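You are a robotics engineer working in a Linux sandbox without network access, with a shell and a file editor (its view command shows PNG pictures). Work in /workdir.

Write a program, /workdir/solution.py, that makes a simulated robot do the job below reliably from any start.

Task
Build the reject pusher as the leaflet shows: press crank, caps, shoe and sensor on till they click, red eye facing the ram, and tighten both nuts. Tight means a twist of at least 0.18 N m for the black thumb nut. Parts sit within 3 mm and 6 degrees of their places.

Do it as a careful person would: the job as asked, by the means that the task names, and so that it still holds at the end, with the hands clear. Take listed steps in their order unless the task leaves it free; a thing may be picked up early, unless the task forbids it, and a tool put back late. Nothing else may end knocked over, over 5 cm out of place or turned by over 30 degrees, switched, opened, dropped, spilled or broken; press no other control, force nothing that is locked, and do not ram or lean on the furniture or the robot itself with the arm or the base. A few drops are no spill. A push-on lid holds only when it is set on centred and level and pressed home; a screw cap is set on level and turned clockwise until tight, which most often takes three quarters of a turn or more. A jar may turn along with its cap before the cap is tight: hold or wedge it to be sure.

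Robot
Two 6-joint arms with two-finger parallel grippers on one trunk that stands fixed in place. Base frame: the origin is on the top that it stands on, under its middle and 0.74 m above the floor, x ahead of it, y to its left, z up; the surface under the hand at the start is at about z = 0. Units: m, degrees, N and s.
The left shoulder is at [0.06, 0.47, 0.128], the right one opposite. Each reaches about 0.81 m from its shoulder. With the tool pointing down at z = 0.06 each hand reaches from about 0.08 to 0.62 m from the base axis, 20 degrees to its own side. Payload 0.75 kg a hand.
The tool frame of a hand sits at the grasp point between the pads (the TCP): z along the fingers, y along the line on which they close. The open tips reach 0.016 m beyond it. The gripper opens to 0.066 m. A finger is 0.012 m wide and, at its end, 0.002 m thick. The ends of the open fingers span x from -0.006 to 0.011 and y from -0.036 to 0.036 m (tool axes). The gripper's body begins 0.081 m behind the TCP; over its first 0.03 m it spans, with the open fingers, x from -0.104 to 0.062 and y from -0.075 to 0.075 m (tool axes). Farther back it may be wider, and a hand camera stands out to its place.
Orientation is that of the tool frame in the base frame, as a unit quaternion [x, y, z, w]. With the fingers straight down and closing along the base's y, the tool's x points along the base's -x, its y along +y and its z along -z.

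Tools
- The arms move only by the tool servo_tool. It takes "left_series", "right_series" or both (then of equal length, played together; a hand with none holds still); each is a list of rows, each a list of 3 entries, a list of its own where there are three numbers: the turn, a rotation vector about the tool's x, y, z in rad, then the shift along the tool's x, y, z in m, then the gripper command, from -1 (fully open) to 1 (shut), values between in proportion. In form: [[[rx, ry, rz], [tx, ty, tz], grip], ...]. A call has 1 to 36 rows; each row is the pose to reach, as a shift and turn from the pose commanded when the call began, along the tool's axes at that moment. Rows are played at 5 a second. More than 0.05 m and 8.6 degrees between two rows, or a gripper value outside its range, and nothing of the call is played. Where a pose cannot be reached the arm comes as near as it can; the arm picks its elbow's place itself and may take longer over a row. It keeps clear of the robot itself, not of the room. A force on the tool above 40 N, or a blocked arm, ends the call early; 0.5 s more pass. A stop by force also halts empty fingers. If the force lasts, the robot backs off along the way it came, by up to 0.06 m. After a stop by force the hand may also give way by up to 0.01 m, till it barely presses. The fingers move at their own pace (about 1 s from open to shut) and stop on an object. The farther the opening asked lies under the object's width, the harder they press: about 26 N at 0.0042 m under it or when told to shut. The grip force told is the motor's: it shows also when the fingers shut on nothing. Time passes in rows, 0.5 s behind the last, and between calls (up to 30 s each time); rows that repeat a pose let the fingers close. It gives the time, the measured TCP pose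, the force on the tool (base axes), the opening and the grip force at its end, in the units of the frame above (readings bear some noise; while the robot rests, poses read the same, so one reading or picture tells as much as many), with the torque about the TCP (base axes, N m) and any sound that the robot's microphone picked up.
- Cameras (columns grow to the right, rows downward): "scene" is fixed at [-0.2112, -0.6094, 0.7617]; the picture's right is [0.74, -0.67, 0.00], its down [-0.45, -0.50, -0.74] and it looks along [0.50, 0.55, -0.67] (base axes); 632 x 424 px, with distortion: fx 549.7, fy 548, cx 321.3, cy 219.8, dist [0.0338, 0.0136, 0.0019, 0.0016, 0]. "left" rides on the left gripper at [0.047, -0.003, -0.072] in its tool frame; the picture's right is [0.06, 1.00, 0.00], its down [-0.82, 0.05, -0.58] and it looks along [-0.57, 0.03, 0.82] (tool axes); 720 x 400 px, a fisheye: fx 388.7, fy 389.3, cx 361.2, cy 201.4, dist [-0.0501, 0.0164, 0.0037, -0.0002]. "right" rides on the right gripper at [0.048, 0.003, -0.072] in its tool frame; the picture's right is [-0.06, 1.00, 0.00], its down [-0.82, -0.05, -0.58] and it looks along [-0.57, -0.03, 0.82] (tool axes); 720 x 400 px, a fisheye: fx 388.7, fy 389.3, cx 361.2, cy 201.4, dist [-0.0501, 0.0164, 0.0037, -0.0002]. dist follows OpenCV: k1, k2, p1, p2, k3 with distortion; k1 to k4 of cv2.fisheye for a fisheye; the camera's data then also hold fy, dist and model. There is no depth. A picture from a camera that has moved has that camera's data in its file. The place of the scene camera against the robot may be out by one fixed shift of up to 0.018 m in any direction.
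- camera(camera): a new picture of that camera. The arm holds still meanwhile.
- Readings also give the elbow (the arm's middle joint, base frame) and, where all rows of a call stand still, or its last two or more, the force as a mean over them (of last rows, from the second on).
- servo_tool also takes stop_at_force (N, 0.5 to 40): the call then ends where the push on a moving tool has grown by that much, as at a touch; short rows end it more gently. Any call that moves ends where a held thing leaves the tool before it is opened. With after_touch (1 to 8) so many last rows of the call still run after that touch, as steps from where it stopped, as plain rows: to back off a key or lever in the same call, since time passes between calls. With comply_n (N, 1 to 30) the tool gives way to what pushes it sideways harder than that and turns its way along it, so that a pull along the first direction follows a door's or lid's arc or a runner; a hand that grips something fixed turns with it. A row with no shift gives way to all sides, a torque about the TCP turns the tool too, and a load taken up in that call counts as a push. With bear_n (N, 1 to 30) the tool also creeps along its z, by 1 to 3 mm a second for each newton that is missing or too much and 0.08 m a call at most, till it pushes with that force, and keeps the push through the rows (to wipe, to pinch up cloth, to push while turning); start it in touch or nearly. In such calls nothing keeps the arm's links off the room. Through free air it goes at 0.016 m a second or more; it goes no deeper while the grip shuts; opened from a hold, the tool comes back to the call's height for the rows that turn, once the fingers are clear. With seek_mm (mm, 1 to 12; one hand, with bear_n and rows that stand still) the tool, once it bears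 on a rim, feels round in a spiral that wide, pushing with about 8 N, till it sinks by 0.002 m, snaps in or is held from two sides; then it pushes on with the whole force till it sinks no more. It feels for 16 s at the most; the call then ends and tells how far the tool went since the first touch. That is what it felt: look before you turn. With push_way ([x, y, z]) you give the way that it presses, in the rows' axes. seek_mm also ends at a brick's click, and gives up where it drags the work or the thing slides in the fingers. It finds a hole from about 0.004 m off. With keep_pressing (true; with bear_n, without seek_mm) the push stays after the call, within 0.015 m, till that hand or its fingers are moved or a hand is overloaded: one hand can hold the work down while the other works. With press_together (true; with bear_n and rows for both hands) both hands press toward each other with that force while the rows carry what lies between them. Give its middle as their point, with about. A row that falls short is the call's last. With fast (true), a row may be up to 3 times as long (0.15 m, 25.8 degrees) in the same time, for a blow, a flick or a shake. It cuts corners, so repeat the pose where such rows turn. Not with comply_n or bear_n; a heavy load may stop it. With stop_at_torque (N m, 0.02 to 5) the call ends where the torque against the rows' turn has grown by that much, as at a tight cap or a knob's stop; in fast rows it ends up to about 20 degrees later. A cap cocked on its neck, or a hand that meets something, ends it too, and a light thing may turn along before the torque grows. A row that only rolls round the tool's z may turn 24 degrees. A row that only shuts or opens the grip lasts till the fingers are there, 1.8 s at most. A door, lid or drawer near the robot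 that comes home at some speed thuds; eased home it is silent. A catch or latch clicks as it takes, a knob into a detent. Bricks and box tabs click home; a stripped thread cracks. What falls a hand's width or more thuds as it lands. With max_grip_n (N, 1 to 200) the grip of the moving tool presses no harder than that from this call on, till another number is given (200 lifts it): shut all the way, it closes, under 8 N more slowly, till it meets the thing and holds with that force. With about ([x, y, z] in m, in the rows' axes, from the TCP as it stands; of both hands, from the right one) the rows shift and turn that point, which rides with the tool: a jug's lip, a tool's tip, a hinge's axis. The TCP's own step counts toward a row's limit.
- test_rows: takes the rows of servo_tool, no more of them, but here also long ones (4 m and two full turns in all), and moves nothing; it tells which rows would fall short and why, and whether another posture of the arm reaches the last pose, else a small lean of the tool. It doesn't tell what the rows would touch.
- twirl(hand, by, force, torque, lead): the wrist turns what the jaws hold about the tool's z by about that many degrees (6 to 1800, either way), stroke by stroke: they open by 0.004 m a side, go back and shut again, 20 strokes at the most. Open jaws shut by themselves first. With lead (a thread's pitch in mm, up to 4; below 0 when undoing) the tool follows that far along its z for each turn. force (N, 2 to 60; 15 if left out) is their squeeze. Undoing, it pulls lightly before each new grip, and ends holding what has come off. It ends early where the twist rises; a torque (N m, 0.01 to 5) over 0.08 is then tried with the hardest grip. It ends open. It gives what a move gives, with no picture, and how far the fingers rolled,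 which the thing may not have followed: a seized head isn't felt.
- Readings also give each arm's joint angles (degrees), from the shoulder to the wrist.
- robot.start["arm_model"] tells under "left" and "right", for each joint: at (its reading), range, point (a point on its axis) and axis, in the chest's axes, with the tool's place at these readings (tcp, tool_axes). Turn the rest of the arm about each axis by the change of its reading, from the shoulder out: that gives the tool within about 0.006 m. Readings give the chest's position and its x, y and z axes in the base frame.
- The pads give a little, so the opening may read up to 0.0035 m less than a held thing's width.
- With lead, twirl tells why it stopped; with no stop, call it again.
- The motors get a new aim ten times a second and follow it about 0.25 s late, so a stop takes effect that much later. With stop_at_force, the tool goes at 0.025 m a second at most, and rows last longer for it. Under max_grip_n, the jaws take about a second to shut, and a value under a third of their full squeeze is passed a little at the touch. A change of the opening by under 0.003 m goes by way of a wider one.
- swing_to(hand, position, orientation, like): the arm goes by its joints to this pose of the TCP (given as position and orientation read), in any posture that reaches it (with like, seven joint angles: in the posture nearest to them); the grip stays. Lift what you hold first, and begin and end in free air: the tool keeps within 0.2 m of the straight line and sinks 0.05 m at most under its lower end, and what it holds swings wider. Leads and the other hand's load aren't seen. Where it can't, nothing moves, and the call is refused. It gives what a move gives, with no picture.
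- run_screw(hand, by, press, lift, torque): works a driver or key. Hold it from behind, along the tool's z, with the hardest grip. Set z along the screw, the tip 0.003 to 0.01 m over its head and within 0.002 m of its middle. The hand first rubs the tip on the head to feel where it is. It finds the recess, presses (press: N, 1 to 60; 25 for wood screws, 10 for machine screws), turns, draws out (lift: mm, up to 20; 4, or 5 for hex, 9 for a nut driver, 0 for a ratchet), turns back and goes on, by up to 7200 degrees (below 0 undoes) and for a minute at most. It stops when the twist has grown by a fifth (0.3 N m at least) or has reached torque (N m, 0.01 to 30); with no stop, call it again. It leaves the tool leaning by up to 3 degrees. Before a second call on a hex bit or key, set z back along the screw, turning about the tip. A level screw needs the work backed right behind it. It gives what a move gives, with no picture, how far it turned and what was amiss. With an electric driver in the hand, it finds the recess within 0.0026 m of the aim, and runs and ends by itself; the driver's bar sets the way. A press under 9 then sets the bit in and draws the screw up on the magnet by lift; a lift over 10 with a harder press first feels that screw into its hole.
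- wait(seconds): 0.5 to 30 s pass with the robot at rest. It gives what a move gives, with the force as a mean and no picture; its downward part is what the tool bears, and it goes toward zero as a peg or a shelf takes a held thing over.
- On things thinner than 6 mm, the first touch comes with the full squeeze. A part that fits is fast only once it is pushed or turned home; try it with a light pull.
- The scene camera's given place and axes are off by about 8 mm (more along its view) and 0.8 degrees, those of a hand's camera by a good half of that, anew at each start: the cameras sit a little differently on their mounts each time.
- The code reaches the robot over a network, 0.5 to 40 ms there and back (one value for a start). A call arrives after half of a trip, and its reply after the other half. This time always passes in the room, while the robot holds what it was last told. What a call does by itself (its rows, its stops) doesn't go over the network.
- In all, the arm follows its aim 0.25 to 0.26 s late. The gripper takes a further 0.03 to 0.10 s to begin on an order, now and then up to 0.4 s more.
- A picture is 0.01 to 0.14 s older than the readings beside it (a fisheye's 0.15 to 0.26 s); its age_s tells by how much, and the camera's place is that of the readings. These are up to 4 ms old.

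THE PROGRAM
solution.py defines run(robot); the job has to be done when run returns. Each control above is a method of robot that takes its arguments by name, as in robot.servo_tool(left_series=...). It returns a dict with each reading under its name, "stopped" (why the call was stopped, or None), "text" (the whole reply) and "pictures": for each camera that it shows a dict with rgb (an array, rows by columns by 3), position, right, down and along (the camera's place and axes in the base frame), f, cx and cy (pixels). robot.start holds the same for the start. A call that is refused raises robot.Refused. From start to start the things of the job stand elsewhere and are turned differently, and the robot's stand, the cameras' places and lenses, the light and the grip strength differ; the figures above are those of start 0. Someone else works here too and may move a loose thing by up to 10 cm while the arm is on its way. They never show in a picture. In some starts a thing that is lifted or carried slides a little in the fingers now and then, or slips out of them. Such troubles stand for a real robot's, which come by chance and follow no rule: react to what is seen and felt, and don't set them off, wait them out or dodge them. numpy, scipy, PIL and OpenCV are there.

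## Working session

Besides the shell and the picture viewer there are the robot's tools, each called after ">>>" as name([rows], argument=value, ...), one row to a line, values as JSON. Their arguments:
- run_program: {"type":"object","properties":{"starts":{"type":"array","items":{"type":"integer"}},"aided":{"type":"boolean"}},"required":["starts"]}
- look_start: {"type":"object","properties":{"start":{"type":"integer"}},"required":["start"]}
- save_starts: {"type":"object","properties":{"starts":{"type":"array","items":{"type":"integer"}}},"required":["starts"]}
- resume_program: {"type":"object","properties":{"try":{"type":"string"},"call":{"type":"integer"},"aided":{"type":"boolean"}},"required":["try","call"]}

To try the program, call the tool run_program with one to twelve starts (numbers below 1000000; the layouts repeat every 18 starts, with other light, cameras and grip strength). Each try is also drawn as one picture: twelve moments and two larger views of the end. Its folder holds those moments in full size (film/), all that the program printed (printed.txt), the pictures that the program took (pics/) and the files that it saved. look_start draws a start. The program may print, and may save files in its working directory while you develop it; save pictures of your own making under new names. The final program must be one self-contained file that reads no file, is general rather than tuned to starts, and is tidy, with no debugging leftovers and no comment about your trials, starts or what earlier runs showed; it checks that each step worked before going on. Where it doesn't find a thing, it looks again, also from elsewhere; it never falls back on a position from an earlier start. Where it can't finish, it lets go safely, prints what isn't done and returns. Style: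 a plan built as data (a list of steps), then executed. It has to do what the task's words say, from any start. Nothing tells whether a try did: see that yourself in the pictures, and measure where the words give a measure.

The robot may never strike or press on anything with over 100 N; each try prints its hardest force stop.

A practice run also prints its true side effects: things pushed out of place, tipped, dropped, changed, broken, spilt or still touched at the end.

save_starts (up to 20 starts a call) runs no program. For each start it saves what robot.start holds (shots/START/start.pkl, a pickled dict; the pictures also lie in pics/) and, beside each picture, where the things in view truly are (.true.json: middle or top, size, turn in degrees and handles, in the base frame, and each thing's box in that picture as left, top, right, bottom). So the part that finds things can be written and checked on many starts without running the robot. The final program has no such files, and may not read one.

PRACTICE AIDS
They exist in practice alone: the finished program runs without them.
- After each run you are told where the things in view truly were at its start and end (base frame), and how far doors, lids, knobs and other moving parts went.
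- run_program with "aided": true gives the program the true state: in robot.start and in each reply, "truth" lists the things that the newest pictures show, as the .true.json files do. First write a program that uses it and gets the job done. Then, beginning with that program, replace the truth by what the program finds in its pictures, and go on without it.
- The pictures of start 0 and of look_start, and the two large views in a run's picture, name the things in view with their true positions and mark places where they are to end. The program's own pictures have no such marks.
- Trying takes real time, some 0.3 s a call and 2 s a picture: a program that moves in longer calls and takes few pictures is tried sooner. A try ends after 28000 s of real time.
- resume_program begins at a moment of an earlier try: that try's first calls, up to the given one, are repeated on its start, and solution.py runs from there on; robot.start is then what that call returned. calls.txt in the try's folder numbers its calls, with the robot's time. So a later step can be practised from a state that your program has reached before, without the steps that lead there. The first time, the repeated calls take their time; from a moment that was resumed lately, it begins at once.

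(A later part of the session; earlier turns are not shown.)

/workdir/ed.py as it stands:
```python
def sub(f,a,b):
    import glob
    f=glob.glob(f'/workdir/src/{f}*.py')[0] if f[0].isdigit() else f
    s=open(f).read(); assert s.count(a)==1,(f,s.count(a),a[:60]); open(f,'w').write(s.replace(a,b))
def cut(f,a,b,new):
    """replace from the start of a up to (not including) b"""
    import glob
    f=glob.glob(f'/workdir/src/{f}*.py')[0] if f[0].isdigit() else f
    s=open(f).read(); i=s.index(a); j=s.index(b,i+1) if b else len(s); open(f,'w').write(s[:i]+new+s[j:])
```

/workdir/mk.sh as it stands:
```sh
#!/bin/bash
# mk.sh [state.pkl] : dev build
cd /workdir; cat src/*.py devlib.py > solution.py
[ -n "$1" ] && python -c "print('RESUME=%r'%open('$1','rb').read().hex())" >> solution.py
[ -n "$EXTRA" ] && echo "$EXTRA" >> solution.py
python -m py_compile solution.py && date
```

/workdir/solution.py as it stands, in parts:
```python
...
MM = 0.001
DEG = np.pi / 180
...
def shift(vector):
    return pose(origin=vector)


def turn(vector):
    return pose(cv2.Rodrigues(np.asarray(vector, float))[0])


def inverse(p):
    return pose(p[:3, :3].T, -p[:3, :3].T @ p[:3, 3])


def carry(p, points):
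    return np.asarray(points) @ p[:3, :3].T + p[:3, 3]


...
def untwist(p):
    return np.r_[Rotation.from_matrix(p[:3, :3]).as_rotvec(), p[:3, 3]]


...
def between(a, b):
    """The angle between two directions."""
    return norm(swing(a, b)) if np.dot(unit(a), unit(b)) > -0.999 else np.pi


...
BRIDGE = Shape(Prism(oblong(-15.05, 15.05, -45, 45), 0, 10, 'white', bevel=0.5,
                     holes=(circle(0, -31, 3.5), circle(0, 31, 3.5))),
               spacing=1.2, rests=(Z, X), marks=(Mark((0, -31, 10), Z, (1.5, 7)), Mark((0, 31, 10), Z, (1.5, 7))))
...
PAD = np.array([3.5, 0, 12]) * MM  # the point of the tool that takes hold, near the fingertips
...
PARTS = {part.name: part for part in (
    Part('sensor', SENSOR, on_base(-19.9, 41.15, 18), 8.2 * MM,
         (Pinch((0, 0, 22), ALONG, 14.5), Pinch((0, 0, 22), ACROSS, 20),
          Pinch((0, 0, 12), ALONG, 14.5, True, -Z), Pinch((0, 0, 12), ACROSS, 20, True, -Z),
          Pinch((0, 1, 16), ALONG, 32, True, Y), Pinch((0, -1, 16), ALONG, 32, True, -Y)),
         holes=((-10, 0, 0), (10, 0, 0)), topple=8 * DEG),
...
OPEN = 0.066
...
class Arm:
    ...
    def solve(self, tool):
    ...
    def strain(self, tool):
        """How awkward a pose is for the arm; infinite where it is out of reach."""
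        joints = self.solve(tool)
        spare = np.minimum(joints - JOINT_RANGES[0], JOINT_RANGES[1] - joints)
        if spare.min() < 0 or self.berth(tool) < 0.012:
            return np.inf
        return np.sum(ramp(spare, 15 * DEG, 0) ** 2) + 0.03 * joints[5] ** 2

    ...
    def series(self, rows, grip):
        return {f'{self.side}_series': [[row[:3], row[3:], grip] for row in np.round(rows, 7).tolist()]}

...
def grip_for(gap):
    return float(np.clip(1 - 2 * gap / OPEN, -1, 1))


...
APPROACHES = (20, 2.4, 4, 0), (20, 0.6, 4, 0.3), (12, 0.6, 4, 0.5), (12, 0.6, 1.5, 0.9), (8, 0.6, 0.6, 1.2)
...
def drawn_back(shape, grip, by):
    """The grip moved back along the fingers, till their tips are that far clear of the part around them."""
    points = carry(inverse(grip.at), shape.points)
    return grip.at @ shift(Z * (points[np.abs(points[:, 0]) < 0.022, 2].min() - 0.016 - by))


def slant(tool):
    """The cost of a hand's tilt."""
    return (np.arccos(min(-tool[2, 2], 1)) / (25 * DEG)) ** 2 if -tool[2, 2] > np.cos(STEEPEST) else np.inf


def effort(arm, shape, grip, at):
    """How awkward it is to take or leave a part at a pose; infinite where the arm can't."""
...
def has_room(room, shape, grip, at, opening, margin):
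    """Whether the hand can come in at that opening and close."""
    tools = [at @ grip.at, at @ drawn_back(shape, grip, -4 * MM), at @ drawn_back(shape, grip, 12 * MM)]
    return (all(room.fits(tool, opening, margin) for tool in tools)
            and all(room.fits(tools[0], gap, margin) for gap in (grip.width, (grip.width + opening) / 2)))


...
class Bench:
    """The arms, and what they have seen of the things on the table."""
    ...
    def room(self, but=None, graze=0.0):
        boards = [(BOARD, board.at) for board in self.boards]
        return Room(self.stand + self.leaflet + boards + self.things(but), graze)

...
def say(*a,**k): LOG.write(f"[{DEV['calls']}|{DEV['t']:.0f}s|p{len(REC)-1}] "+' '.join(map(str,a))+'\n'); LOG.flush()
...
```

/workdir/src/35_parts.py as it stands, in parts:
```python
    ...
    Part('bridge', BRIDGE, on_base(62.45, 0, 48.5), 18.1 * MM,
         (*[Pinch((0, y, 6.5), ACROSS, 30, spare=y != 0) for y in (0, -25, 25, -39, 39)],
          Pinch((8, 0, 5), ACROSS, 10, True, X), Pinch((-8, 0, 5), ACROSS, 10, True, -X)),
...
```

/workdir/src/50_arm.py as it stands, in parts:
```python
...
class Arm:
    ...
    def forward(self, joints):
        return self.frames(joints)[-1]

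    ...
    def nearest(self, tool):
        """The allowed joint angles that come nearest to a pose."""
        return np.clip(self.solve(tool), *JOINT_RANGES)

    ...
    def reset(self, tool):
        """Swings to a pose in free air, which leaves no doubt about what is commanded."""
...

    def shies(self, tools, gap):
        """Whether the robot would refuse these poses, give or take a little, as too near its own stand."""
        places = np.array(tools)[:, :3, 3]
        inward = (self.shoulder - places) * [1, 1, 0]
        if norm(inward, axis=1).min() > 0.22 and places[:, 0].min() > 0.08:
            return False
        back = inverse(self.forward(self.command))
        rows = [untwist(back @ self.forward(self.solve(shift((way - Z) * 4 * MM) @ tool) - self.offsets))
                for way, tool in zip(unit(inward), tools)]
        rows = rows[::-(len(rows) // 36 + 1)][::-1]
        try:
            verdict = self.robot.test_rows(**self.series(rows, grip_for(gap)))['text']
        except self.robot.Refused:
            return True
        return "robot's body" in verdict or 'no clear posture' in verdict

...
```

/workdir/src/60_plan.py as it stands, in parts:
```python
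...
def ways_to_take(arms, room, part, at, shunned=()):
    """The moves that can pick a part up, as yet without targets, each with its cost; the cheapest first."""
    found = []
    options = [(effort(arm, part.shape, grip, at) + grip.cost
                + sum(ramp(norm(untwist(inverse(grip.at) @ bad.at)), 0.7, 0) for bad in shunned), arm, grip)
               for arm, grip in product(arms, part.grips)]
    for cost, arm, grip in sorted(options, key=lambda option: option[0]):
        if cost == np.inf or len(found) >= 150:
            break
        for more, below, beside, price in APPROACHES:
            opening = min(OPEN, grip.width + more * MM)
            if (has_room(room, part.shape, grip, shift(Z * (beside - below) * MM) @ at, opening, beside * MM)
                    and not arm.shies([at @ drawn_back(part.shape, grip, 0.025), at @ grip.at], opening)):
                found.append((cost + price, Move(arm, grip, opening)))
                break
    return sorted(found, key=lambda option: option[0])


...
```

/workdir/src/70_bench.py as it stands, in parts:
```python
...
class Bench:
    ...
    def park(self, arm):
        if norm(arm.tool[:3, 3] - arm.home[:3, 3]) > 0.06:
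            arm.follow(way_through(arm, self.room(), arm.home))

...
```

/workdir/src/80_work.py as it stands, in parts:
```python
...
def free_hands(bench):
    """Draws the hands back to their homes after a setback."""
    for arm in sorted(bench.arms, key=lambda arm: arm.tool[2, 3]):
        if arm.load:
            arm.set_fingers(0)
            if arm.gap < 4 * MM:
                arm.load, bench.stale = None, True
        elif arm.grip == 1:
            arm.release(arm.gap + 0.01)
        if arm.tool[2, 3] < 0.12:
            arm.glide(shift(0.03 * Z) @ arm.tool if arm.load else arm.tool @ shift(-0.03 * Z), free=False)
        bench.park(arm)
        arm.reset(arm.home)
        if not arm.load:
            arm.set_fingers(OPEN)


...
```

```bash
cd /workdir && cat runs/034_start81/printed.txt | head -30; ls runs/034_start81; cat runs/034_start81/log.txt | cut -c1-200 | head -40; cat devlib.py
```

```text
calls.txt
film
film.png
log.pkl
log.txt
mot.pkl
printed.txt
solution.py
state_0.pkl
[0|0s|p-1] STEP bridge cpu 1 rss 95 15:12:48
[4|464s|p-1]   ~ left hand out of reach, approached as far as the arm can: row 19 (row 19: joint 5 at its end (1 is at the shoulder); short by 0.017 m and 7.0 degrees)
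[4|464s|p-1] PRINT bridge: the left arm fell short
[4|464s|p-1] free_hands
[7|467s|p-1]   ~ left hand out of reach, approached as far as the arm can: row 1 (row 1: joint 5 at its end (1 is at the shoulder); short by 0.013 m and 5.0 degrees)
[7|467s|p-1] PRINT bridge: the left arm fell short
[7|467s|p-1] free_hands
[10|469s|p-1]   ~ left hand out of reach, approached as far as the arm can: row 1 (row 1: joint 5 at its end (1 is at the shoulder); short by 0.011 m and 4.0 degrees)
[10|469s|p-1] PRINT bridge: the left arm fell short
[10|469s|p-1] free_hands
[13|472s|p-1]   ~ left hand out of reach, approached as far as the arm can: row 1 (row 1: joint 5 at its end (1 is at the shoulder); short by 0.014 m and 5.0 degrees)
[13|472s|p-1] PRINT bridge: the left arm fell short
[13|472s|p-1] free_hands
[16|474s|p-1]   ~ left hand out of reach, approached as far as the arm can: row 1 (row 1: joint 5 at its end (1 is at the shoulder); short by 0.012 m and 5.0 degrees)
[16|474s|p-1] PRINT bridge: the left arm fell short
[16|474s|p-1] free_hands
[19|477s|p-1]   ~ left hand out of reach, approached as far as the arm can: row 1 (row 1: joint 5 at its end (1 is at the shoulder); short by 0.01 m and 4.0 degrees)
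[19|477s|p-1] PRINT bridge: the left arm fell short
[19|477s|p-1] free_hands
[22|479s|p-1]   ~ left hand out of reach, approached as far as the arm can: row 1 (row 1: joint 5, 6 at its end (1 is at the shoulder); short by 0.01 m and 4.0 degrees)
[22|479s|p-1] PRINT standing clear: the left arm fell short
[22|479s|p-1] free_hands
[25|482s|p-1]   ~ left hand out of reach, approached as far as the arm can: row 1 (row 1: joint 5, 6 at its end (1 is at the shoulder); short by 0.011 m and 6.0 degrees
[25|482s|p-1] PRINT standing clear: the left arm fell short
[25|482s|p-1] free_hands
[28|484s|p-1]   ~ left hand out of reach, approached as far as the arm can: row 1 (row 1: joint 5, 6 at its end (1 is at the shoulder); short by 0.014 m and 8.0 degrees
[28|484s|p-1] PRINT standing clear: the left arm fell short
[28|484s|p-1] PRINT Not done: bridge, first nut, second nut, link, crank cap, ram cap, shoe
[28|484s|p-1] END cpu 2


# ---- dev helpers
import pickle, time, sys, traceback
cv2.setNumThreads(1); import resource
LOG=open('log.txt','w'); REC=[]; DEV={'calls':0,'t':0,'truth':{}}
np.set_printoptions(precision=1,suppress=True,linewidth=220)
def say(*a,**k): LOG.write(f"[{DEV['calls']}|{DEV['t']:.0f}s|p{len(REC)-1}] "+' '.join(map(str,a))+'\n'); LOG.flush()
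def print(*a): say('PRINT',*a)
def extra(r): return [l[:150] for l in r['text'].split('\n') if l and not l.startswith(('left_','right_','chest','time_s','hardest press','stops so far','head pan')) and 'joints allow' not in l]
def six(T): return untwist(T)*np.r_[[1/DEG]*3,[1000]*3]
MOT=[]
def save(): pickle.dump(REC,open('log.pkl','wb')); pickle.dump(MOT,open('mot.pkl','wb'))
def sname(sh): return next((k for k,v in globals().items() if v is sh),'BASE' if sh.paint=='plate' else '?')
def hook(owner,name,after=None,before=None):
    f=getattr(owner,name) if owner else globals()[name]
    def g(*a,**k):
        def safe(h,*a,**k):
            try: h and h(*a,**k)
            except Exception: say('HOOK',traceback.format_exc()[-200:])
        safe(before,*a,**k)
        r=f(*a,**k)
        safe(after,r,*a,**k)
        return r
    g.__name__=name
    setattr(owner,name,g) if owner else globals().__setitem__(name,g)
class Spy:
    def __init__(s,r): s.r=r; s.start=r.start; s.Refused=r.Refused
    def __getattr__(s,n):
        def f(**k):
            DEV['calls']+=1; r=getattr(s.r,n)(**k); DEV['t']=r.get('time_s') or DEV['t']
            if n=='camera': DEV['pic']=(DEV['calls'],k['camera'],{a:b for a,b in r['pictures'][k['camera']].items() if a!='rgb'},r.get('truth'))
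            elif n!='test_rows' and extra(r): say('  ~',*set(extra(r)))
            return r
        return f
def _look(v,a):
    c,side,pic,truth=DEV['pic']; v.idx=len(REC)
    tag=[f.name for f in traceback.extract_stack() if f.name in('look_round','survey','inspect','pick_up','set_down','put_on','confirm','centre_ram','screw_down')]
    REC.append(dict(call=c,side=side,pic=pic,truth=truth,gains=a.gains,place=v.place,tool=a.tool,gap=a.gap,joints=a.joints,tag=tag[-1] if tag else '',fits=[]))
hook(Arm,'look',_look)
def _pre(a,path,free=True): DEV['aim']=(np.array(path[-1])-a.offsets,free,len(path))
hook(Arm,'follow',None,_pre)
def _play0(a,commands,**k): DEV['before']=(a.joints,a.command,DEV['t'])
def _play(r,a,commands,**k):
    MOT.append(dict(call=DEV['calls'],side=a.side,q0=DEV['before'][0],c0=DEV['before'][1],dt=DEV['t']-DEV['before'][2],cmds=np.array(commands),q=a.joints,aim=DEV.pop('aim',None),slack=a.slack.copy(),sag=a.sag.copy(),F=a.reading('wrist_force'),T=a.reading('torque'),load=a.load and sname(a.load[0]),who=[f.name for f in traceback.extract_stack() if f.name!='g'][-5:-1]))
hook(Arm,'play',_play,_play0)
def solids(o): return [(sname(s),at) for s,at in o]
def _meas(f,b,a,part):
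    for r in REC[-2:]: r['fits'].append((sname(part.shape),r['fits'][0][1]@f.at,f.score,None,[]))
    say('  SEAT',part.name,f'score {f.score:.2f} n{f.count}',six(inverse(part.seat)@f.at),'clicked',a.clicked)
hook(Bench,'measure',_meas)
def _refit(f,shape,at,view,firm,span,others=(),**k):
    REC[view.idx]['fits'].append((sname(shape),f.at,f.score,at,solids(others))); say('    refit',sname(shape),f'{f.score:.2f} n{f.count}',six(inverse(at)@f.at))
hook(None,'refit',_refit)
def _ident(f,shape,foot,views,span,others=(),yaw=0,rests=None):
    if sys._getframe(3).f_code.co_name=='search': return
    for v in views: REC[v.idx]['fits'].append((sname(shape),f.at,f.score,None,solids(others)))
    if views: REC[views[-1].idx]['ident']=(sname(shape),foot,[v.idx for v in views],solids(others),yaw)
    say('  identify',sname(shape),f'{f.score:.2f} marks {marked(shape,f.at,views):.2f} tilt {between(f.at[:3,2],Z)/DEG:.0f} yaw {heading(f.at[:3,0])/DEG:.0f}',carry(f.at,shape.middle)*1000,f'foot {carry(f.at,shape.points)[:,2].min()*1000:.1f}',len(views))
hook(None,'identify',_ident)
def _cal(r,b,shots):
    for a,j,v in shots: REC[v.idx]['place']=v.place; REC[v.idx]['tool']=v.place@inverse(a.mount)
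    say('cal',*[a.offsets/DEG for a in b.arms],six(b.base)[2:5])
hook(Bench,'calibrate',_cal)
hook(Bench,'take_stock',lambda r,b,v: say('stock',*[f'{sname(i.shape)}{(carry(i.at,i.shape.middle)*1000).round().astype(int)}' for i in b.loose],len(b.boards),'boards; base',six(b.base)[2:5]))
hook(None,'pick_up',lambda r,b,i,m: say('  held',six(m.arm.load[1]@m.grip.at),'gap',m.arm.gap,m.arm.reading('gripper_force')),
     lambda b,i,m: say(' pick',m.arm.side,f'w{m.grip.width*1000:.0f} open{m.opening*1000:.0f} lean{between(m.grip.at[:3,2],-Z)/DEG:.0f} cost{m.grip.cost:.1f}','q',m.arm.solve(i.at@m.grip.at)/DEG,'->','seat' if m.seat is not None else m.target[:3,3]*1000,m.arm.solve(m.target@m.grip.at)/DEG))
hook(Arm,'lower',lambda r,a,g: say('  lowered; left',(a.tool[:3,3]-g[:3,3])*1000,'F',a.reading('wrist_force')),lambda a,g: say('  lower from',(a.tool[:3,3]-g[:3,3])*1000))
hook(Arm,'push',lambda r,a,F: F and say('  push',F,f'z {a.tool[2,3]*1000:.1f}',a.reading('wrist_force')))
hook(Arm,'roll',lambda r,a,by,**k: a.grip>.9 and say('    roll',f'{by/DEG:.0f} to {a.joints[5]/DEG:.0f}',a.tool[:3,3]*1000,a.reading('wrist_force'),a.reading('torque')[2],a.gap))
hook(Arm,'settle',lambda r,a,g,w,*k: r or say('    UNSETTLED',six(inverse(g)@a.tool)))
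def _state(robot,bench,action,name):
    say('STEP',name,f'cpu {time.process_time():.0f} rss {resource.getrusage(0).ru_maxrss>>10}',time.strftime('%H:%M:%S')); save()
    st=dict(arms=[{k:v for k,v in a.__dict__.items() if k not in('robot','reply','load')} for a in bench.arms],base=bench.base,mounted=bench.mounted,boards=[i.at for i in bench.boards],
            leaflet=[(s.most[1]*2000,at) for s,at in bench.leaflet],loose=[(sname(i.shape),i.at) for i in bench.loose],name=name,replies=[{k:v for k,v in a.reply.items() if k not in('pictures','truth')} for a in bench.arms])
    pickle.dump(st,open(f"state_{DEV['calls']}.pkl",'wb'))
hook(None,'attempt',None,_state)
hook(None,'free_hands',None,lambda b:(say('free_hands'),save()))
RESUME=None
def _init(r,b,robot):
    if RESUME:
        st=pickle.loads(bytes.fromhex(RESUME))
        for a,d,rep in zip(b.arms,st['arms'],st['replies']): a.__dict__.update(d); a.reply=rep
        b.stale=False; b.base,b.mounted,b.boards=st['base'],tuple(st['mounted']),[Loose(BOARD,at) for at in st['boards']]
        b.leaflet=[(leaflet(w),at) for w,at in st['leaflet']]; b.loose=[Loose(globals()[n],at) for n,at in st['loose']]
        del PLAN[:[s[1] for s in PLAN].index(st['name'])]
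hook(Bench,'__init__',_init)
_run=run
def run(robot):
    try: _run(Spy(robot))
    except Exception: say('CRASH',traceback.format_exc()[-900:])
    say('END',f'cpu {time.process_time():.0f}'); save()
hook(Arm,'shies',lambda r,a,t,g: r and DEV.__setitem__('shy',DEV.get('shy',0)+1))
hook(None,'ways_to_take',lambda r,*a: DEV.get('shy') and say('  shied',DEV.pop('shy'),'left',len(r)))
```

```bash
cd /workdir && grep -l "fell short" runs/02[5-9]*/{printed,log}.txt runs/03[0-3]*/{printed,log}.txt 2>/dev/null; grep -h "out of reach" runs/02[5-9]*/log.txt runs/03[0-3]*/log.txt 2>/dev/null | cut -c1-170 | head -20
```

```text
runs/025_start36/log.txt
runs/025_start45/log.txt
runs/026_start39/log.txt
runs/030_start5/log.txt
[736|1168s|p141]   ~ right hand out of reach, approached as far as the arm can: row 1 (row 1: the arm can't take that pose from this posture; short by 0.0 m and 3.0 degre
[910|1315s|p155]   ~ the right forearm leant on something, up to 5 N right hand out of reach, approached as far as the arm can: row 32 (row 32: the arm would meet the rob
[744|949s|p120]   ~ right hand out of reach, approached as far as the arm can: row 15 (row 15: the arm would meet the robot's body; short by 0.006 m and 0.0 degrees)
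[753|966s|p121]   ~ right hand out of reach, approached as far as the arm can: row 15 (row 15: the arm would meet the robot's body; short by 0.008 m and 0.0 degrees)
[762|983s|p122]   ~ right hand out of reach, approached as far as the arm can: row 15 (row 15: the arm would meet the robot's body; short by 0.007 m and 0.0 degrees)
[771|1000s|p123]   ~ right hand out of reach, approached as far as the arm can: row 16 (row 16: the arm would meet the robot's body; short by 0.003 m and 0.0 degrees)
[780|1017s|p124]   ~ right hand out of reach, approached as far as the arm can: row 15 (row 15: the arm would meet the robot's body; short by 0.01 m and 0.0 degrees)
[789|1034s|p125]   ~ right hand out of reach, approached as far as the arm can: row 15 (row 15: the arm would meet the robot's body; short by 0.009 m and 0.0 degrees)
[716|1130s|p146]   ~ right hand out of reach, approached as far as the arm can: row 1 (row 1: the arm can't take that pose from this posture; short by 0.0 m and 3.0 degre
[1514|2307s|p357]   ~ left hand out of reach, approached as far as the arm can: row 14 (row 14: the arm would meet the robot's body; short by 0.005 m and 6.0 degrees)
[1524|2334s|p358]   ~ left hand out of reach, approached as far as the arm can: row 31 (row 31: the arm would meet the robot's body; short by 0.006 m and 0.0 degrees)
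[1533|2356s|p359]   ~ left hand out of reach, approached as far as the arm can: row 22 (row 22: the arm would meet the robot's body; short by 0.004 m and 2.0 degrees)
```

```bash
cd /workdir && python3 - <<'E'
from ed import *
sub('80','''        bench.park(arm)
        arm.reset(arm.home)
''','''        if arm.in_doubt:
            arm.reset(arm.forward(arm.nearest(arm.tool)))
        bench.park(arm)
        arm.reset(arm.home)
''')
E
./mk.sh runs/033_start81/state_444.pkl
```

```text
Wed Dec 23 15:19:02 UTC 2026
```

>>> resume_program(try="032_start81", call=350)

```text
start 81: the program ran to its end; ended at 1346 s after 590 calls; force stops 0; side effects: none; picture: runs/035_start81/film.png
truly, at the start (base frame, m): pusher base with its motor middle [0.236, 0.034, 0.034], turned 34.0 degrees; green ram middle [0.133, 0.302, 0.023], turned 160.0 degrees; purple link middle [0.303, 0.266, 0.019], turned -90.0 degrees; white bridge middle [0.171, -0.338, 0.012], turned 2.0 degrees; pink crank disc middle [0.436, 0.299, 0.014], turned -84.0 degrees; yellow pin cap middle [0.252, -0.348, 0.009], turned 171.0 degrees; yellow pin cap middle [0.298, -0.387, 0.007], turned -128.0 degrees; black thumb nut middle [0.437, -0.305, 0.008], turned -49.0 degrees; black thumb nut middle [0.224, -0.412, 0.008], turned 8.0 degrees; pink pusher shoe middle [0.141, -0.208, 0.014], turned 141.0 degrees; blue sensor middle [0.179, 0.392, 0.024], turned -113.0 degrees; right parts board of the reject pusher middle [0.25, -0.231, 0.004], turned -96.0 degrees; leaflet middle [0.54, -0.044, 0.133], turned -79.0 degrees; left parts board of the reject pusher middle [0.263, 0.314, 0.008], turned -90.0 degrees
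truly, at the end (base frame, m): pusher base with its motor middle [0.236, 0.034, 0.034], turned 34.0 degrees; green ram middle [0.284, 0.067, 0.046], turned 34.0 degrees; purple link middle [0.303, 0.266, 0.019], turned -90.0 degrees; white bridge middle [0.095, -0.388, 0.005], turned 9.0 degrees; pink crank disc middle [0.173, -0.007, 0.05], turned 34.0 degrees; yellow pin cap middle [0.252, -0.348, 0.009], turned 171.0 degrees; yellow pin cap middle [0.298, -0.387, 0.007], turned -128.0 degrees; black thumb nut middle [0.437, -0.305, 0.008], turned -49.0 degrees; black thumb nut middle [0.224, -0.412, 0.008], turned 8.0 degrees; pink pusher shoe middle [0.141, -0.208, 0.014], turned 141.0 degrees; blue sensor middle [0.196, 0.057, 0.034], turned 34.0 degrees; left parts board of the reject pusher middle [0.263, 0.314, 0.008], turned -90.0 degrees; right parts board of the reject pusher middle [0.25, -0.231, 0.004], turned -96.0 degrees; leaflet middle [0.54, -0.044, 0.133], turned -79.0 degrees
```

```bash
cd /workdir && cut -c1-220 runs/035_start81/log.txt | head -70
```

```text
[0|0s|p-1] STEP bridge cpu 1 rss 95 15:19:39
[4|464s|p-1]   ~ left hand out of reach, approached as far as the arm can: row 19 (row 19: joint 5 at its end (1 is at the shoulder); short by 0.017 m and 7.0 degrees)
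[4|464s|p-1] PRINT bridge: the left arm fell short
[4|464s|p-1] free_hands
[22|493s|p2]   identify BRIDGE 0.08 marks 0.50 tilt 95 yaw -97 [ 181.3 -357.6   16.8] foot -3.7 3
[22|493s|p2] PRINT bridge: it is not where it was seen
[22|493s|p2] free_hands
[95|649s|p34] stock BRIDGE[ 106 -387   16] NUT[ 445 -305    8] NUT[ 232 -415    5] LINK[310 266  21] CAP[ 307 -392    0] CAP[ 260 -348    9] SHOE[ 149 -209   15] 2 boards; base [ 33.9 243.7  33.5]
[113|706s|p37]   identify BRIDGE 0.52 marks 0.96 tilt 0 yaw -171 [ 103.6 -388.     5.2] foot 0.2 3
[147|706s|p37]   shied 38 left 0
[186|706s|p37]   shied 39 left 0
[186|706s|p37] PRINT bridge: no hand can get at it
[186|706s|p37] free_hands
[260|861s|p69] stock BRIDGE[300  80  17] NUT[ 444 -305    9] NUT[ 232 -413    8] LINK[311 265  20] CAP[ 307 -388    7] CAP[ 260 -348   10] SHOE[ 149 -208   14] 2 boards; base [ 33.7 243.5  34.1]
[266|904s|p72]   identify BRIDGE 0.32 marks 0.03 tilt 0 yaw 34 [294.6  69.1   9.3] foot 4.3 3
[266|904s|p72] PRINT bridge: it is not where it was seen
[266|904s|p72] free_hands
[338|1048s|p104] stock BRIDGE[ 106 -388   17] NUT[ 232 -414    6] NUT[ 445 -305    8] LINK[311 265  19] CAP[ 306 -389    5] CAP[ 259 -348    9] SHOE[ 149 -209   16] 2 boards; base [ 33.8 243.6  33.8]
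[354|1111s|p107]   identify BRIDGE 0.55 marks 0.96 tilt 0 yaw -171 [ 103.7 -388.4    5.8] foot 0.8 3
[386|1111s|p107]   shied 33 left 0
[425|1111s|p107]   shied 39 left 0
[425|1111s|p107] PRINT bridge: no hand can get at it
[425|1111s|p107] free_hands
[499|1271s|p139] stock BRIDGE[ 105 -389   12] NUT[ 232 -413    8] NUT[ 444 -305    8] LINK[310 265  20] CAP[ 306 -389    5] CAP[ 260 -348   10] SHOE[ 150 -208   16] 2 boards; base [ 33.7 243.7  33.9]
[515|1331s|p142]   identify BRIDGE 0.59 marks 0.96 tilt 0 yaw 9 [ 103.4 -388.1    5.6] foot 0.6 3
[547|1331s|p142]   shied 33 left 0
[584|1331s|p142]   shied 37 left 0
[584|1331s|p142] PRINT bridge: no hand can get at it
[584|1331s|p142] free_hands
[590|1346s|p142] PRINT Not done: bridge, first nut, second nut, link, crank cap, ram cap, shoe
[590|1346s|p142] END cpu 222
```

View /workdir/runs/035_start81/film.png

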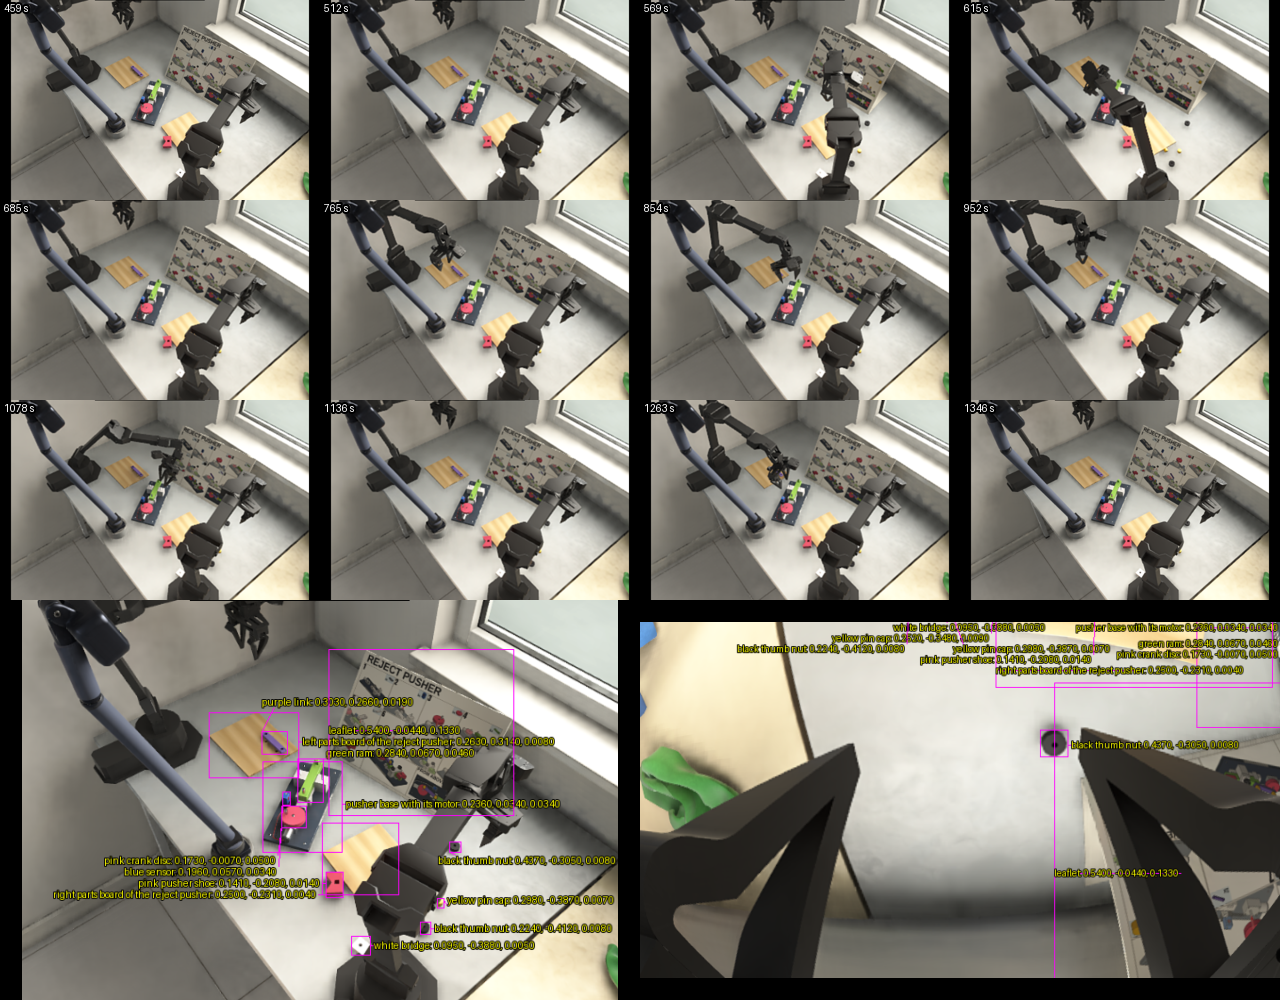

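```bash
cd /workdir; head -c 1500 nearfoot.txt; sed -n '470,474p' runs/035_start81/calls.txt | cut -c1-300
```

```text
[1003,1006,1018,1033,1041,1066,1122,1160,1174,1193,1212,1227,1307,1455,1475,1504,1517,1534,1546,1574,1579,1647,1669,1683,1725,1727,1766,1800,1803,1804,1816,1855,1876,1924,2027,2061,2074,2084,2089,2187,2265,2287,2345,2357,2363,2371,2430,2668,2729,2731,2766,2811,2919,2944,2991,3007,3026,3039,3046,3071,3076,3240,3313,3314,3320,3414,3419,3455,3489,3526,3528,3576,3645,3665,3715,3740,3761,3846,3850,3854,3930,3950,4030,4049,4063,4157,4161,4185,4188,4258,4261,4349,4363,4369,4444,4448,4537,4538,4544,4561,4573,4590,4598,4626,4628,4667,4701,4712,4897,4899,4909,4962]
470 708.3 s test_rows
471 708.3 s test_rows
472 708.4 s test_rows
473 708.4 s test_rows
474 708.4 s test_rows
```

```bash
cd /workdir && cat > exp8.py <<'E'
def _run(robot):
    b=Bench(robot); arm=b.arms[1]
    for a in b.arms: a.reset(a.home)
    item=next(i for i in b.loose if i.shape is BRIDGE)
    item.at=shift([.1035,-.388,0.0005])@turn(Z*9*DEG)
    part=PARTS['bridge']; room=b.room(item)
    out=[]
    for g in part.grips:
        tool=item.at@g.at
        if slant(tool)==np.inf: continue
        pad=carry(tool,PAD); r=norm((pad-arm.shoulder)[:2])
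        if r<0.105: continue
        e=effort(arm,part.shape,g,item.at)
        hr=[has_room(room,part.shape,g,shift(Z*(be-bl)*MM)@item.at,min(OPEN,g.width+m*MM),be*MM) for m,bl,be,_ in APPROACHES]
        res=[]
        if arm.strain(tool)<np.inf:
          for T,op in ((item.at@drawn_back(part.shape,g,0.025),.05),(tool,.05),(tool,.038)):
            back=inverse(arm.forward(arm.command))
            rows=[untwist(back@arm.forward(arm.solve(T)-arm.offsets))]
            try: t=robot.test_rows(**arm.series(rows,grip_for(op)))['text']
            except robot.Refused as x: t='REF '+str(x)
            res.append(t[:230].replace('\n',' '))
        say(f'r{r*1000:.0f} lean{between(tool[:3,2],-Z)/DEG:.0f} cost{g.cost:.1f} e{e:.1f}',arm.solve(tool)/DEG,''.join('01'[h] for h in hr),*['\n      '+t for t in res])
E
./mk.sh runs/033_start81/state_444.pkl; cat exp8.py >> solution.py
```

```text
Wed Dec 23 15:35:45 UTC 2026
```

>>> resume_program(try="032_start81", call=350)

```text
start 81: the program ran to its end; ended at 462 s after 50 calls; force stops 0; side effects: none; picture: runs/036_start81/film.png
truly, at the start (base frame, m): pusher base with its motor middle [0.236, 0.034, 0.034], turned 34.0 degrees; green ram middle [0.133, 0.302, 0.023], turned 160.0 degrees; purple link middle [0.303, 0.266, 0.019], turned -90.0 degrees; white bridge middle [0.171, -0.338, 0.012], turned 2.0 degrees; pink crank disc middle [0.436, 0.299, 0.014], turned -84.0 degrees; yellow pin cap middle [0.252, -0.348, 0.009], turned 171.0 degrees; yellow pin cap middle [0.298, -0.387, 0.007], turned -128.0 degrees; black thumb nut middle [0.437, -0.305, 0.008], turned -49.0 degrees; black thumb nut middle [0.224, -0.412, 0.008], turned 8.0 degrees; pink pusher shoe middle [0.141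, -0.208, 0.014], turned 141.0 degrees; blue sensor middle [0.179, 0.392, 0.024], turned -113.0 degrees; right parts board of the reject pusher middle [0.25, -0.231, 0.004], turned -96.0 degrees; leaflet middle [0.54, -0.044, 0.133], turned -79.0 degrees; left parts board of the reject pusher middle [0.263, 0.314, 0.008], turned -90.0 degrees
truly, at the end (base frame, m): pusher base with its motor middle [0.236, 0.034, 0.034], turned 34.0 degrees; green ram middle [0.284, 0.067, 0.046], turned 34.0 degrees; purple link middle [0.303, 0.266, 0.019], turned -90.0 degrees; white bridge middle [0.095, -0.388, 0.005], turned 9.0 degrees; pink crank disc middle [0.173, -0.007, 0.05], turned 34.0 degrees; yellow pin cap middle [0.252, -0.348, 0.009], turned 171.0 degrees; yellow pin cap middle [0.298, -0.387, 0.007], turned -128.0 degrees; black thumb nut middle [0.437, -0.305, 0.008], turned -49.0 degrees; black thumb nut middle [0.224, -0.412, 0.008], turned 8.0 degrees; pink pusher shoe middle [0.141, -0.208, 0.014], turned 141.0 degrees; blue sensor middle [0.196, 0.057, 0.034], turned 34.0 degrees; left parts board of the reject pusher middle [0.263, 0.314, 0.008], turned -90.0 degrees; right parts board of the reject pusher middle [0.25, -0.231, 0.004], turned -96.0 degrees; leaflet middle [0.54, -0.044, 0.133], turned -79.0 degrees
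```

```bash
cd /workdir; cut -c1-260 runs/036_start81/log.txt | head -110
```

```text
[2|461s|p-1] r114 lean0 cost0.5 einf [ 70.5 -32.7 163.   -0.   49.7 -28.5] 00000
[2|461s|p-1] r114 lean0 cost1.2 einf [ 70.5 -33.4 162.7  -0.   50.7 -28.5] 00000
[2|461s|p-1] r114 lean15 cost0.5 einf [ 49.6 -46.6 170.   15.4  47.8 -58.9] 00000
[2|461s|p-1] r113 lean15 cost1.2 einf [ 49.2 -47.5 169.7  15.2  49.  -58.9] 00000
[2|461s|p-1] r114 lean15 cost0.5 einf [ 79.5 -17.9 155.4  -5.9  56.8 -15.7] 00000
[2|461s|p-1] r114 lean15 cost1.2 einf [ 79.6 -18.4 155.1  -5.9  57.6 -15.7] 00000
[2|461s|p-1] r114 lean30 cost0.5 einf [   5.3  -48.2  175.1   35.    60.3 -113.4] 00000
[2|461s|p-1] r113 lean30 cost1.2 einf [   4.   -49.   174.8   34.4   61.9 -113.7] 00000
[5|461s|p-1] r114 lean30 cost0.5 e1.7 [ 84.   -3.9 147.9  -8.2  65.4  -9.6] 01111 
      right hand would fall short: row 1 (row 1: the arm would meet the robot's body; short by 0.003 m and 1.0 degrees; no clear posture reaches the last pose from here; it does with the tool turned by [-11.0, 8.0, -6.0] degrees about t 
      right hand would fall short: row 1 (row 1: the arm would meet the robot's body; short by 0.076 m and 23.0 degrees; no clear posture reaches the last pose from here) 
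      right hand would fall short: row 1 (row 1: the arm would meet the robot's body; short by 0.076 m and 23.0 degrees; no clear posture reaches the last pose from here)
[8|461s|p-1] r115 lean30 cost1.2 e1.7 [ 84.1  -4.2 147.5  -8.1  66.   -9.7] 11111 
      right hand would fall short: row 1 (row 1: the arm would meet the robot's body; short by 0.003 m and 1.0 degrees; no clear posture reaches the last pose from here; it does with the tool turned by [-11.0, 8.0, -6.0] degrees about t 
      right hand would fall short: row 1 (row 1: the arm would meet the robot's body; short by 0.072 m and 22.0 degrees; no clear posture reaches the last pose from here) 
      right hand would fall short: row 1 (row 1: the arm would meet the robot's body; short by 0.072 m and 22.0 degrees; no clear posture reaches the last pose from here)
[8|461s|p-1] r114 lean37 cost0.5 einf [ -15.5  -38.8  176.2   37.1   65.2 -137.3] 00000
[8|461s|p-1] r112 lean37 cost1.2 einf [ -16.8  -39.6  175.9   36.2   66.6 -137.4] 00000
[11|461s|p-1] r114 lean37 cost0.5 e2.3 [ 85.3   2.4 144.5  -8.7  69.6  -7.9] 00001 
      every row is in reach 
      right hand would fall short: row 1 (row 1: the arm would meet the robot's body; short by 0.078 m and 24.0 degrees; no clear posture reaches the last pose from here) 
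      right hand would fall short: row 1 (row 1: the arm would meet the robot's body; short by 0.078 m and 24.0 degrees; no clear posture reaches the last pose from here)
[14|461s|p-1] r115 lean37 cost1.2 e2.3 [ 85.4   2.2 144.1  -8.6  70.1  -8. ] 01111 
      every row is in reach 
      right hand would fall short: row 1 (row 1: the arm would meet the robot's body; short by 0.074 m and 23.0 degrees; no clear posture reaches the last pose from here) 
      right hand would fall short: row 1 (row 1: the arm would meet the robot's body; short by 0.074 m and 23.0 degrees; no clear posture reaches the last pose from here)
[14|461s|p-1] r114 lean45 cost0.5 einf [ -31.7  -22.4  176.1   36.4   64.6 -158.1] 00000
[14|461s|p-1] r112 lean45 cost1.2 einf [ -32.8  -23.2  175.8   35.3   65.8 -157.9] 00000
[17|461s|p-1] r114 lean45 cost0.5 e3.3 [ 86.5   9.4 140.7  -9.2  74.4  -6.4] 00000 
      every row is in reach 
      right hand would fall short: row 1 (row 1: the arm would meet the robot's body; short by 0.079 m and 25.0 degrees; no clear posture reaches the last pose from here; it does with the tool turned by [-30.0, -3.0, -1.0] degrees about 
      right hand would fall short: row 1 (row 1: the arm would meet the robot's body; short by 0.079 m and 25.0 degrees; no clear posture reaches the last pose from here; it does with the tool turned by [-30.0, -3.0, -1.0] degrees about
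[20|461s|p-1] r115 lean45 cost1.2 e3.3 [ 86.6   9.3 140.3  -9.1  75.   -6.5] 00000 
      every row is in reach 
      right hand would fall short: row 1 (row 1: the arm would meet the robot's body; short by 0.073 m and 23.0 degrees; no clear posture reaches the last pose from here; it does with the tool turned by [-30.0, -3.0, -1.0] degrees about 
      right hand would fall short: row 1 (row 1: the arm would meet the robot's body; short by 0.073 m and 23.0 degrees; no clear posture reaches the last pose from here; it does with the tool turned by [-30.0, -3.0, -1.0] degrees about
[20|461s|p-1] r114 lean53 cost0.5 einf [ -41.5   -5.1  174.5   35.3   61.4 -172.4] 00000
[20|461s|p-1] r112 lean53 cost1.2 einf [ -42.4   -5.8  174.2   34.2   62.4 -171.8] 00000
[23|461s|p-1] r114 lean53 cost0.5 e4.5 [ 87.3  16.2 137.   -9.5  79.3  -5.3] 00000 
      every row is in reach 
      right hand would fall short: row 1 (row 1: the arm would meet the robot's body; short by 0.079 m and 26.0 degrees; no clear posture reaches the last pose from here; it does with the tool turned by [-15.0, -2.0, -1.0] degrees about 
      right hand would fall short: row 1 (row 1: the arm would meet the robot's body; short by 0.079 m and 26.0 degrees; no clear posture reaches the last pose from here; it does with the tool turned by [-15.0, -2.0, -1.0] degrees about
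[26|461s|p-1] r116 lean53 cost1.2 e4.5 [ 87.4  16.1 136.6  -9.4  79.9  -5.4] 00000 
      every row is in reach 
      right hand would fall short: row 1 (row 1: the arm would meet the robot's body; short by 0.072 m and 24.0 degrees; no clear posture reaches the last pose from here; it does with the tool turned by [-15.0, -2.0, -1.0] degrees about 
      right hand would fall short: row 1 (row 1: the arm would meet the robot's body; short by 0.072 m and 24.0 degrees; no clear posture reaches the last pose from here; it does with the tool turned by [-15.0, -2.0, -1.0] degrees about
[26|461s|p-1] r114 lean0 cost0.5 einf [ 68.8 -34.6 163.9  -0.   50.7 149.8] 00000
[26|461s|p-1] r114 lean0 cost1.2 einf [ 68.8 -35.2 163.6  -0.   51.6 149.8] 00000
[26|461s|p-1] r114 lean15 cost0.5 einf [ 78.7 -19.8 156.4  -6.1  57.6 163.6] 00000
[26|461s|p-1] r114 lean15 cost1.2 einf [ 78.8 -20.2 156.1  -6.   58.4 163.6] 00000
[26|461s|p-1] r114 lean15 cost0.5 einf [ 45.3 -48.  170.8  16.   49.3 116.7] 00000
[26|461s|p-1] r113 lean15 cost1.2 einf [ 44.9 -48.8 170.5  15.8  50.5 116.7] 00000
[26|461s|p-1] r114 lean30 cost0.5 einf [ 83.6  -5.6 148.8  -8.4  66.1 170. ] 00000
[26|461s|p-1] r115 lean30 cost1.2 einf [ 83.7  -5.9 148.5  -8.3  66.7 169.9] 00000
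[26|461s|p-1] r114 lean30 cost0.5 einf [ -0.9 -46.3 175.5  34.2  61.2  60.5] 00000
[26|461s|p-1] r113 lean30 cost1.2 einf [ -2.1 -47.1 175.2  33.5  62.7  60.3] 00000
[26|461s|p-1] r114 lean37 cost0.5 einf [ 85.    0.7 145.4  -8.9  70.3 171.8] 00000
[26|461s|p-1] r115 lean37 cost1.2 einf [ 85.1   0.5 145.   -8.8  70.9 171.7] 00000
[26|461s|p-1] r114 lean37 cost0.5 einf [-20.1 -35.3 176.3  35.8  64.1  37.7] 00000
[26|461s|p-1] r112 lean37 cost1.2 einf [-21.2 -36.1 176.   34.9  65.4  37.7] 00000
[26|461s|p-1] r114 lean45 cost0.5 einf [ 86.2   7.8 141.5  -9.3  75.1 173.3] 01111
[26|461s|p-1] r115 lean45 cost1.2 einf [ 86.3   7.6 141.1  -9.2  75.7 173.3] 11111
[26|461s|p-1] r114 lean45 cost0.5 einf [-34.5 -18.3 175.8  35.5  62.1  18.2] 00000
[26|461s|p-1] r112 lean45 cost1.2 einf [-35.5 -19.1 175.5  34.4  63.2  18.6] 00000
[26|461s|p-1] r114 lean53 cost0.5 einf [ 87.2  14.6 137.9  -9.6  80.1 174.5] 00000
[26|461s|p-1] r116 lean53 cost1.2 einf [ 87.2  14.5 137.4  -9.5  80.6 174.4] 01111
[26|461s|p-1] r114 lean53 cost0.5 einf [-43.2  -1.2 174.   34.9  58.9   5.2] 00000
[26|461s|p-1] r112 lean53 cost1.2 einf [-44.   -2.  173.6  33.8  59.8   5.8] 00000
[26|461s|p-1] r126 lean0 cost1.0 einf [ 73.4 -29.1 161.   -0.   48.1 -25.6] 00000
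[26|461s|p-1] r126 lean0 cost1.8 einf [ 73.4 -29.7 160.7  -0.   49.  -25.6] 00000
[26|461s|p-1] r126 lean15 cost1.0 einf [ 56.9 -42.6 168.7  14.6  43.6 -51.8] 00000
[26|461s|p-1] r126 lean15 cost1.8 einf [ 56.6 -43.4 168.4  14.4  44.7 -51.7] 00000
[26|461s|p-1] r126 lean15 cost1.0 einf [ 81.  -15.2 153.   -5.5  56.5 -14.4] 01111
[26|461s|p-1] r127 lean15 cost1.8 einf [ 81.  -15.6 152.7  -5.4  57.3 -14.4] 11111
[26|461s|p-1] r126 lean30 cost1.0 einf [  19.5  -47.7  175.    37.8   53.3 -102.8] 00000
[26|461s|p-1] r125 lean30 cost1.8 einf [  18.3  -48.7  174.7   37.1   54.9 -102.8] 00000
[29|461s|p-1] r126 lean30 cost1.0 e1.6 [ 84.9  -1.7 145.2  -7.7  66.   -9.1] 01111 
      every row is in reach 
      right hand would fall short: row 1 (row 1: the arm would meet the robot's body; short by 0.011 m and 3.0 degrees; another posture of the arm reaches the last pose) 
      right hand would fall short: row 1 (row 1: the arm would meet the robot's body; short by 0.011 m and 3.0 degrees; another posture of the arm reaches the last pose)
[32|461s|p-1] r127 lean30 cost1.8 e1.6 [ 85.   -2.  144.9  -7.6  66.6  -9.2] 11111 
      every row is in reach 
      every row is in reach 
      every row is in reach
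[32|461s|p-1] r126 lean37 cost1.0 einf [  -2.6  -41.   176.9   42.5   60.7 -128.5] 00000
[32|461s|p-1] r125 lean37 cost1.8 einf [  -4.   -41.9  176.6   41.5   62.3 -128.5] 00000
[35|461s|p-1] r126 lean37 cost1.0 e2.2 [ 86.1   4.3 141.7  -8.2  70.5  -7.6] 01111 
      every row is in reach 
      every row is in reach 
      every row is in reach
[38|461s|p-1] r128 lean37 cost1.8 e2.2 [ 86.2   4.1 141.3  -8.1  71.1  -7.7] 11111 
      every row is in reach 
      every row is in reach 
      every row is in reach
[38|461s|p-1] r126 lean45 cost1.0 einf [ -22.4  -25.3  177.5   42.7   63.  -153.5] 00000
[38|461s|p-1] r125 lean45 cost1.8 einf [ -23.7  -26.2  177.2   41.4   64.3 -153.1] 00000
[41|461s|p-1] r126 lean45 cost1.0 e3.2 [ 87.1  11.1 137.8  -8.6  75.7  -6.3] 00000 
      every row is in reach 
      every row is in reach 
      every row is in reach
[44|461s|p-1] r128 lean45 cost1.8 e3.2 [ 87.2  10.9 137.4  -8.6  76.2  -6.3] 00000 
      every row is in reach 
      every row is in reach 
      every row is in reach
[44|461s|p-1] r126 lean53 cost1.0 einf [ -34.9   -6.4  176.5   41.5   60.1 -171.8] 00000
[44|461s|p-1] r124 lean53 cost1.8 einf [ -36.    -7.2  176.2   40.1   61.2 -171.1] 00000
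[47|461s|p-1] r126 lean53 cost1.0 e4.5 [ 87.9  17.6 134.1  -9.   80.9  -5.3] 00000 
      every row is in reach 
      every row is in reach 
      every row is in reach
```

```bash
cd /workdir && python3 - <<'E'
from ed import *
sub('50','''    def shies(self, tools, gap):
        """Whether the robot would refuse these poses, give or take a little, as too near its own stand."""''','''    def shies(self, tools, gap, margin=4 * MM):
        """Whether the robot would refuse these poses, give or take a margin, as too near its own stand."""''')
sub('50','shift((way - Z) * 4 * MM)','shift((way - Z) * margin)')
sub('60','''        for more, below, beside, price in APPROACHES:
            opening = min(OPEN, grip.width + more * MM)
            if (has_room(room, part.shape, grip, shift(Z * (beside - below) * MM) @ at, opening, beside * MM)
                    and not arm.shies([at @ drawn_back(part.shape, grip, 0.025), at @ grip.at], opening)):
''','''        way_in = [at @ drawn_back(part.shape, grip, 0.025), at @ grip.at]
        for more, below, beside, price in APPROACHES:
            opening = min(OPEN, grip.width + more * MM)
            if (has_room(room, part.shape, grip, shift(Z * (beside - below) * MM) @ at, opening, beside * MM)
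                    and not arm.shies(way_in, opening, 4 * MM - room.graze)):
''')
sub('35','(0, -25, 25, -39, 39)','(0, -25, 25, -41, 41)')
E
./mk.sh runs/033_start81/state_444.pkl
```

```text
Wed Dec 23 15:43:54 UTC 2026
```

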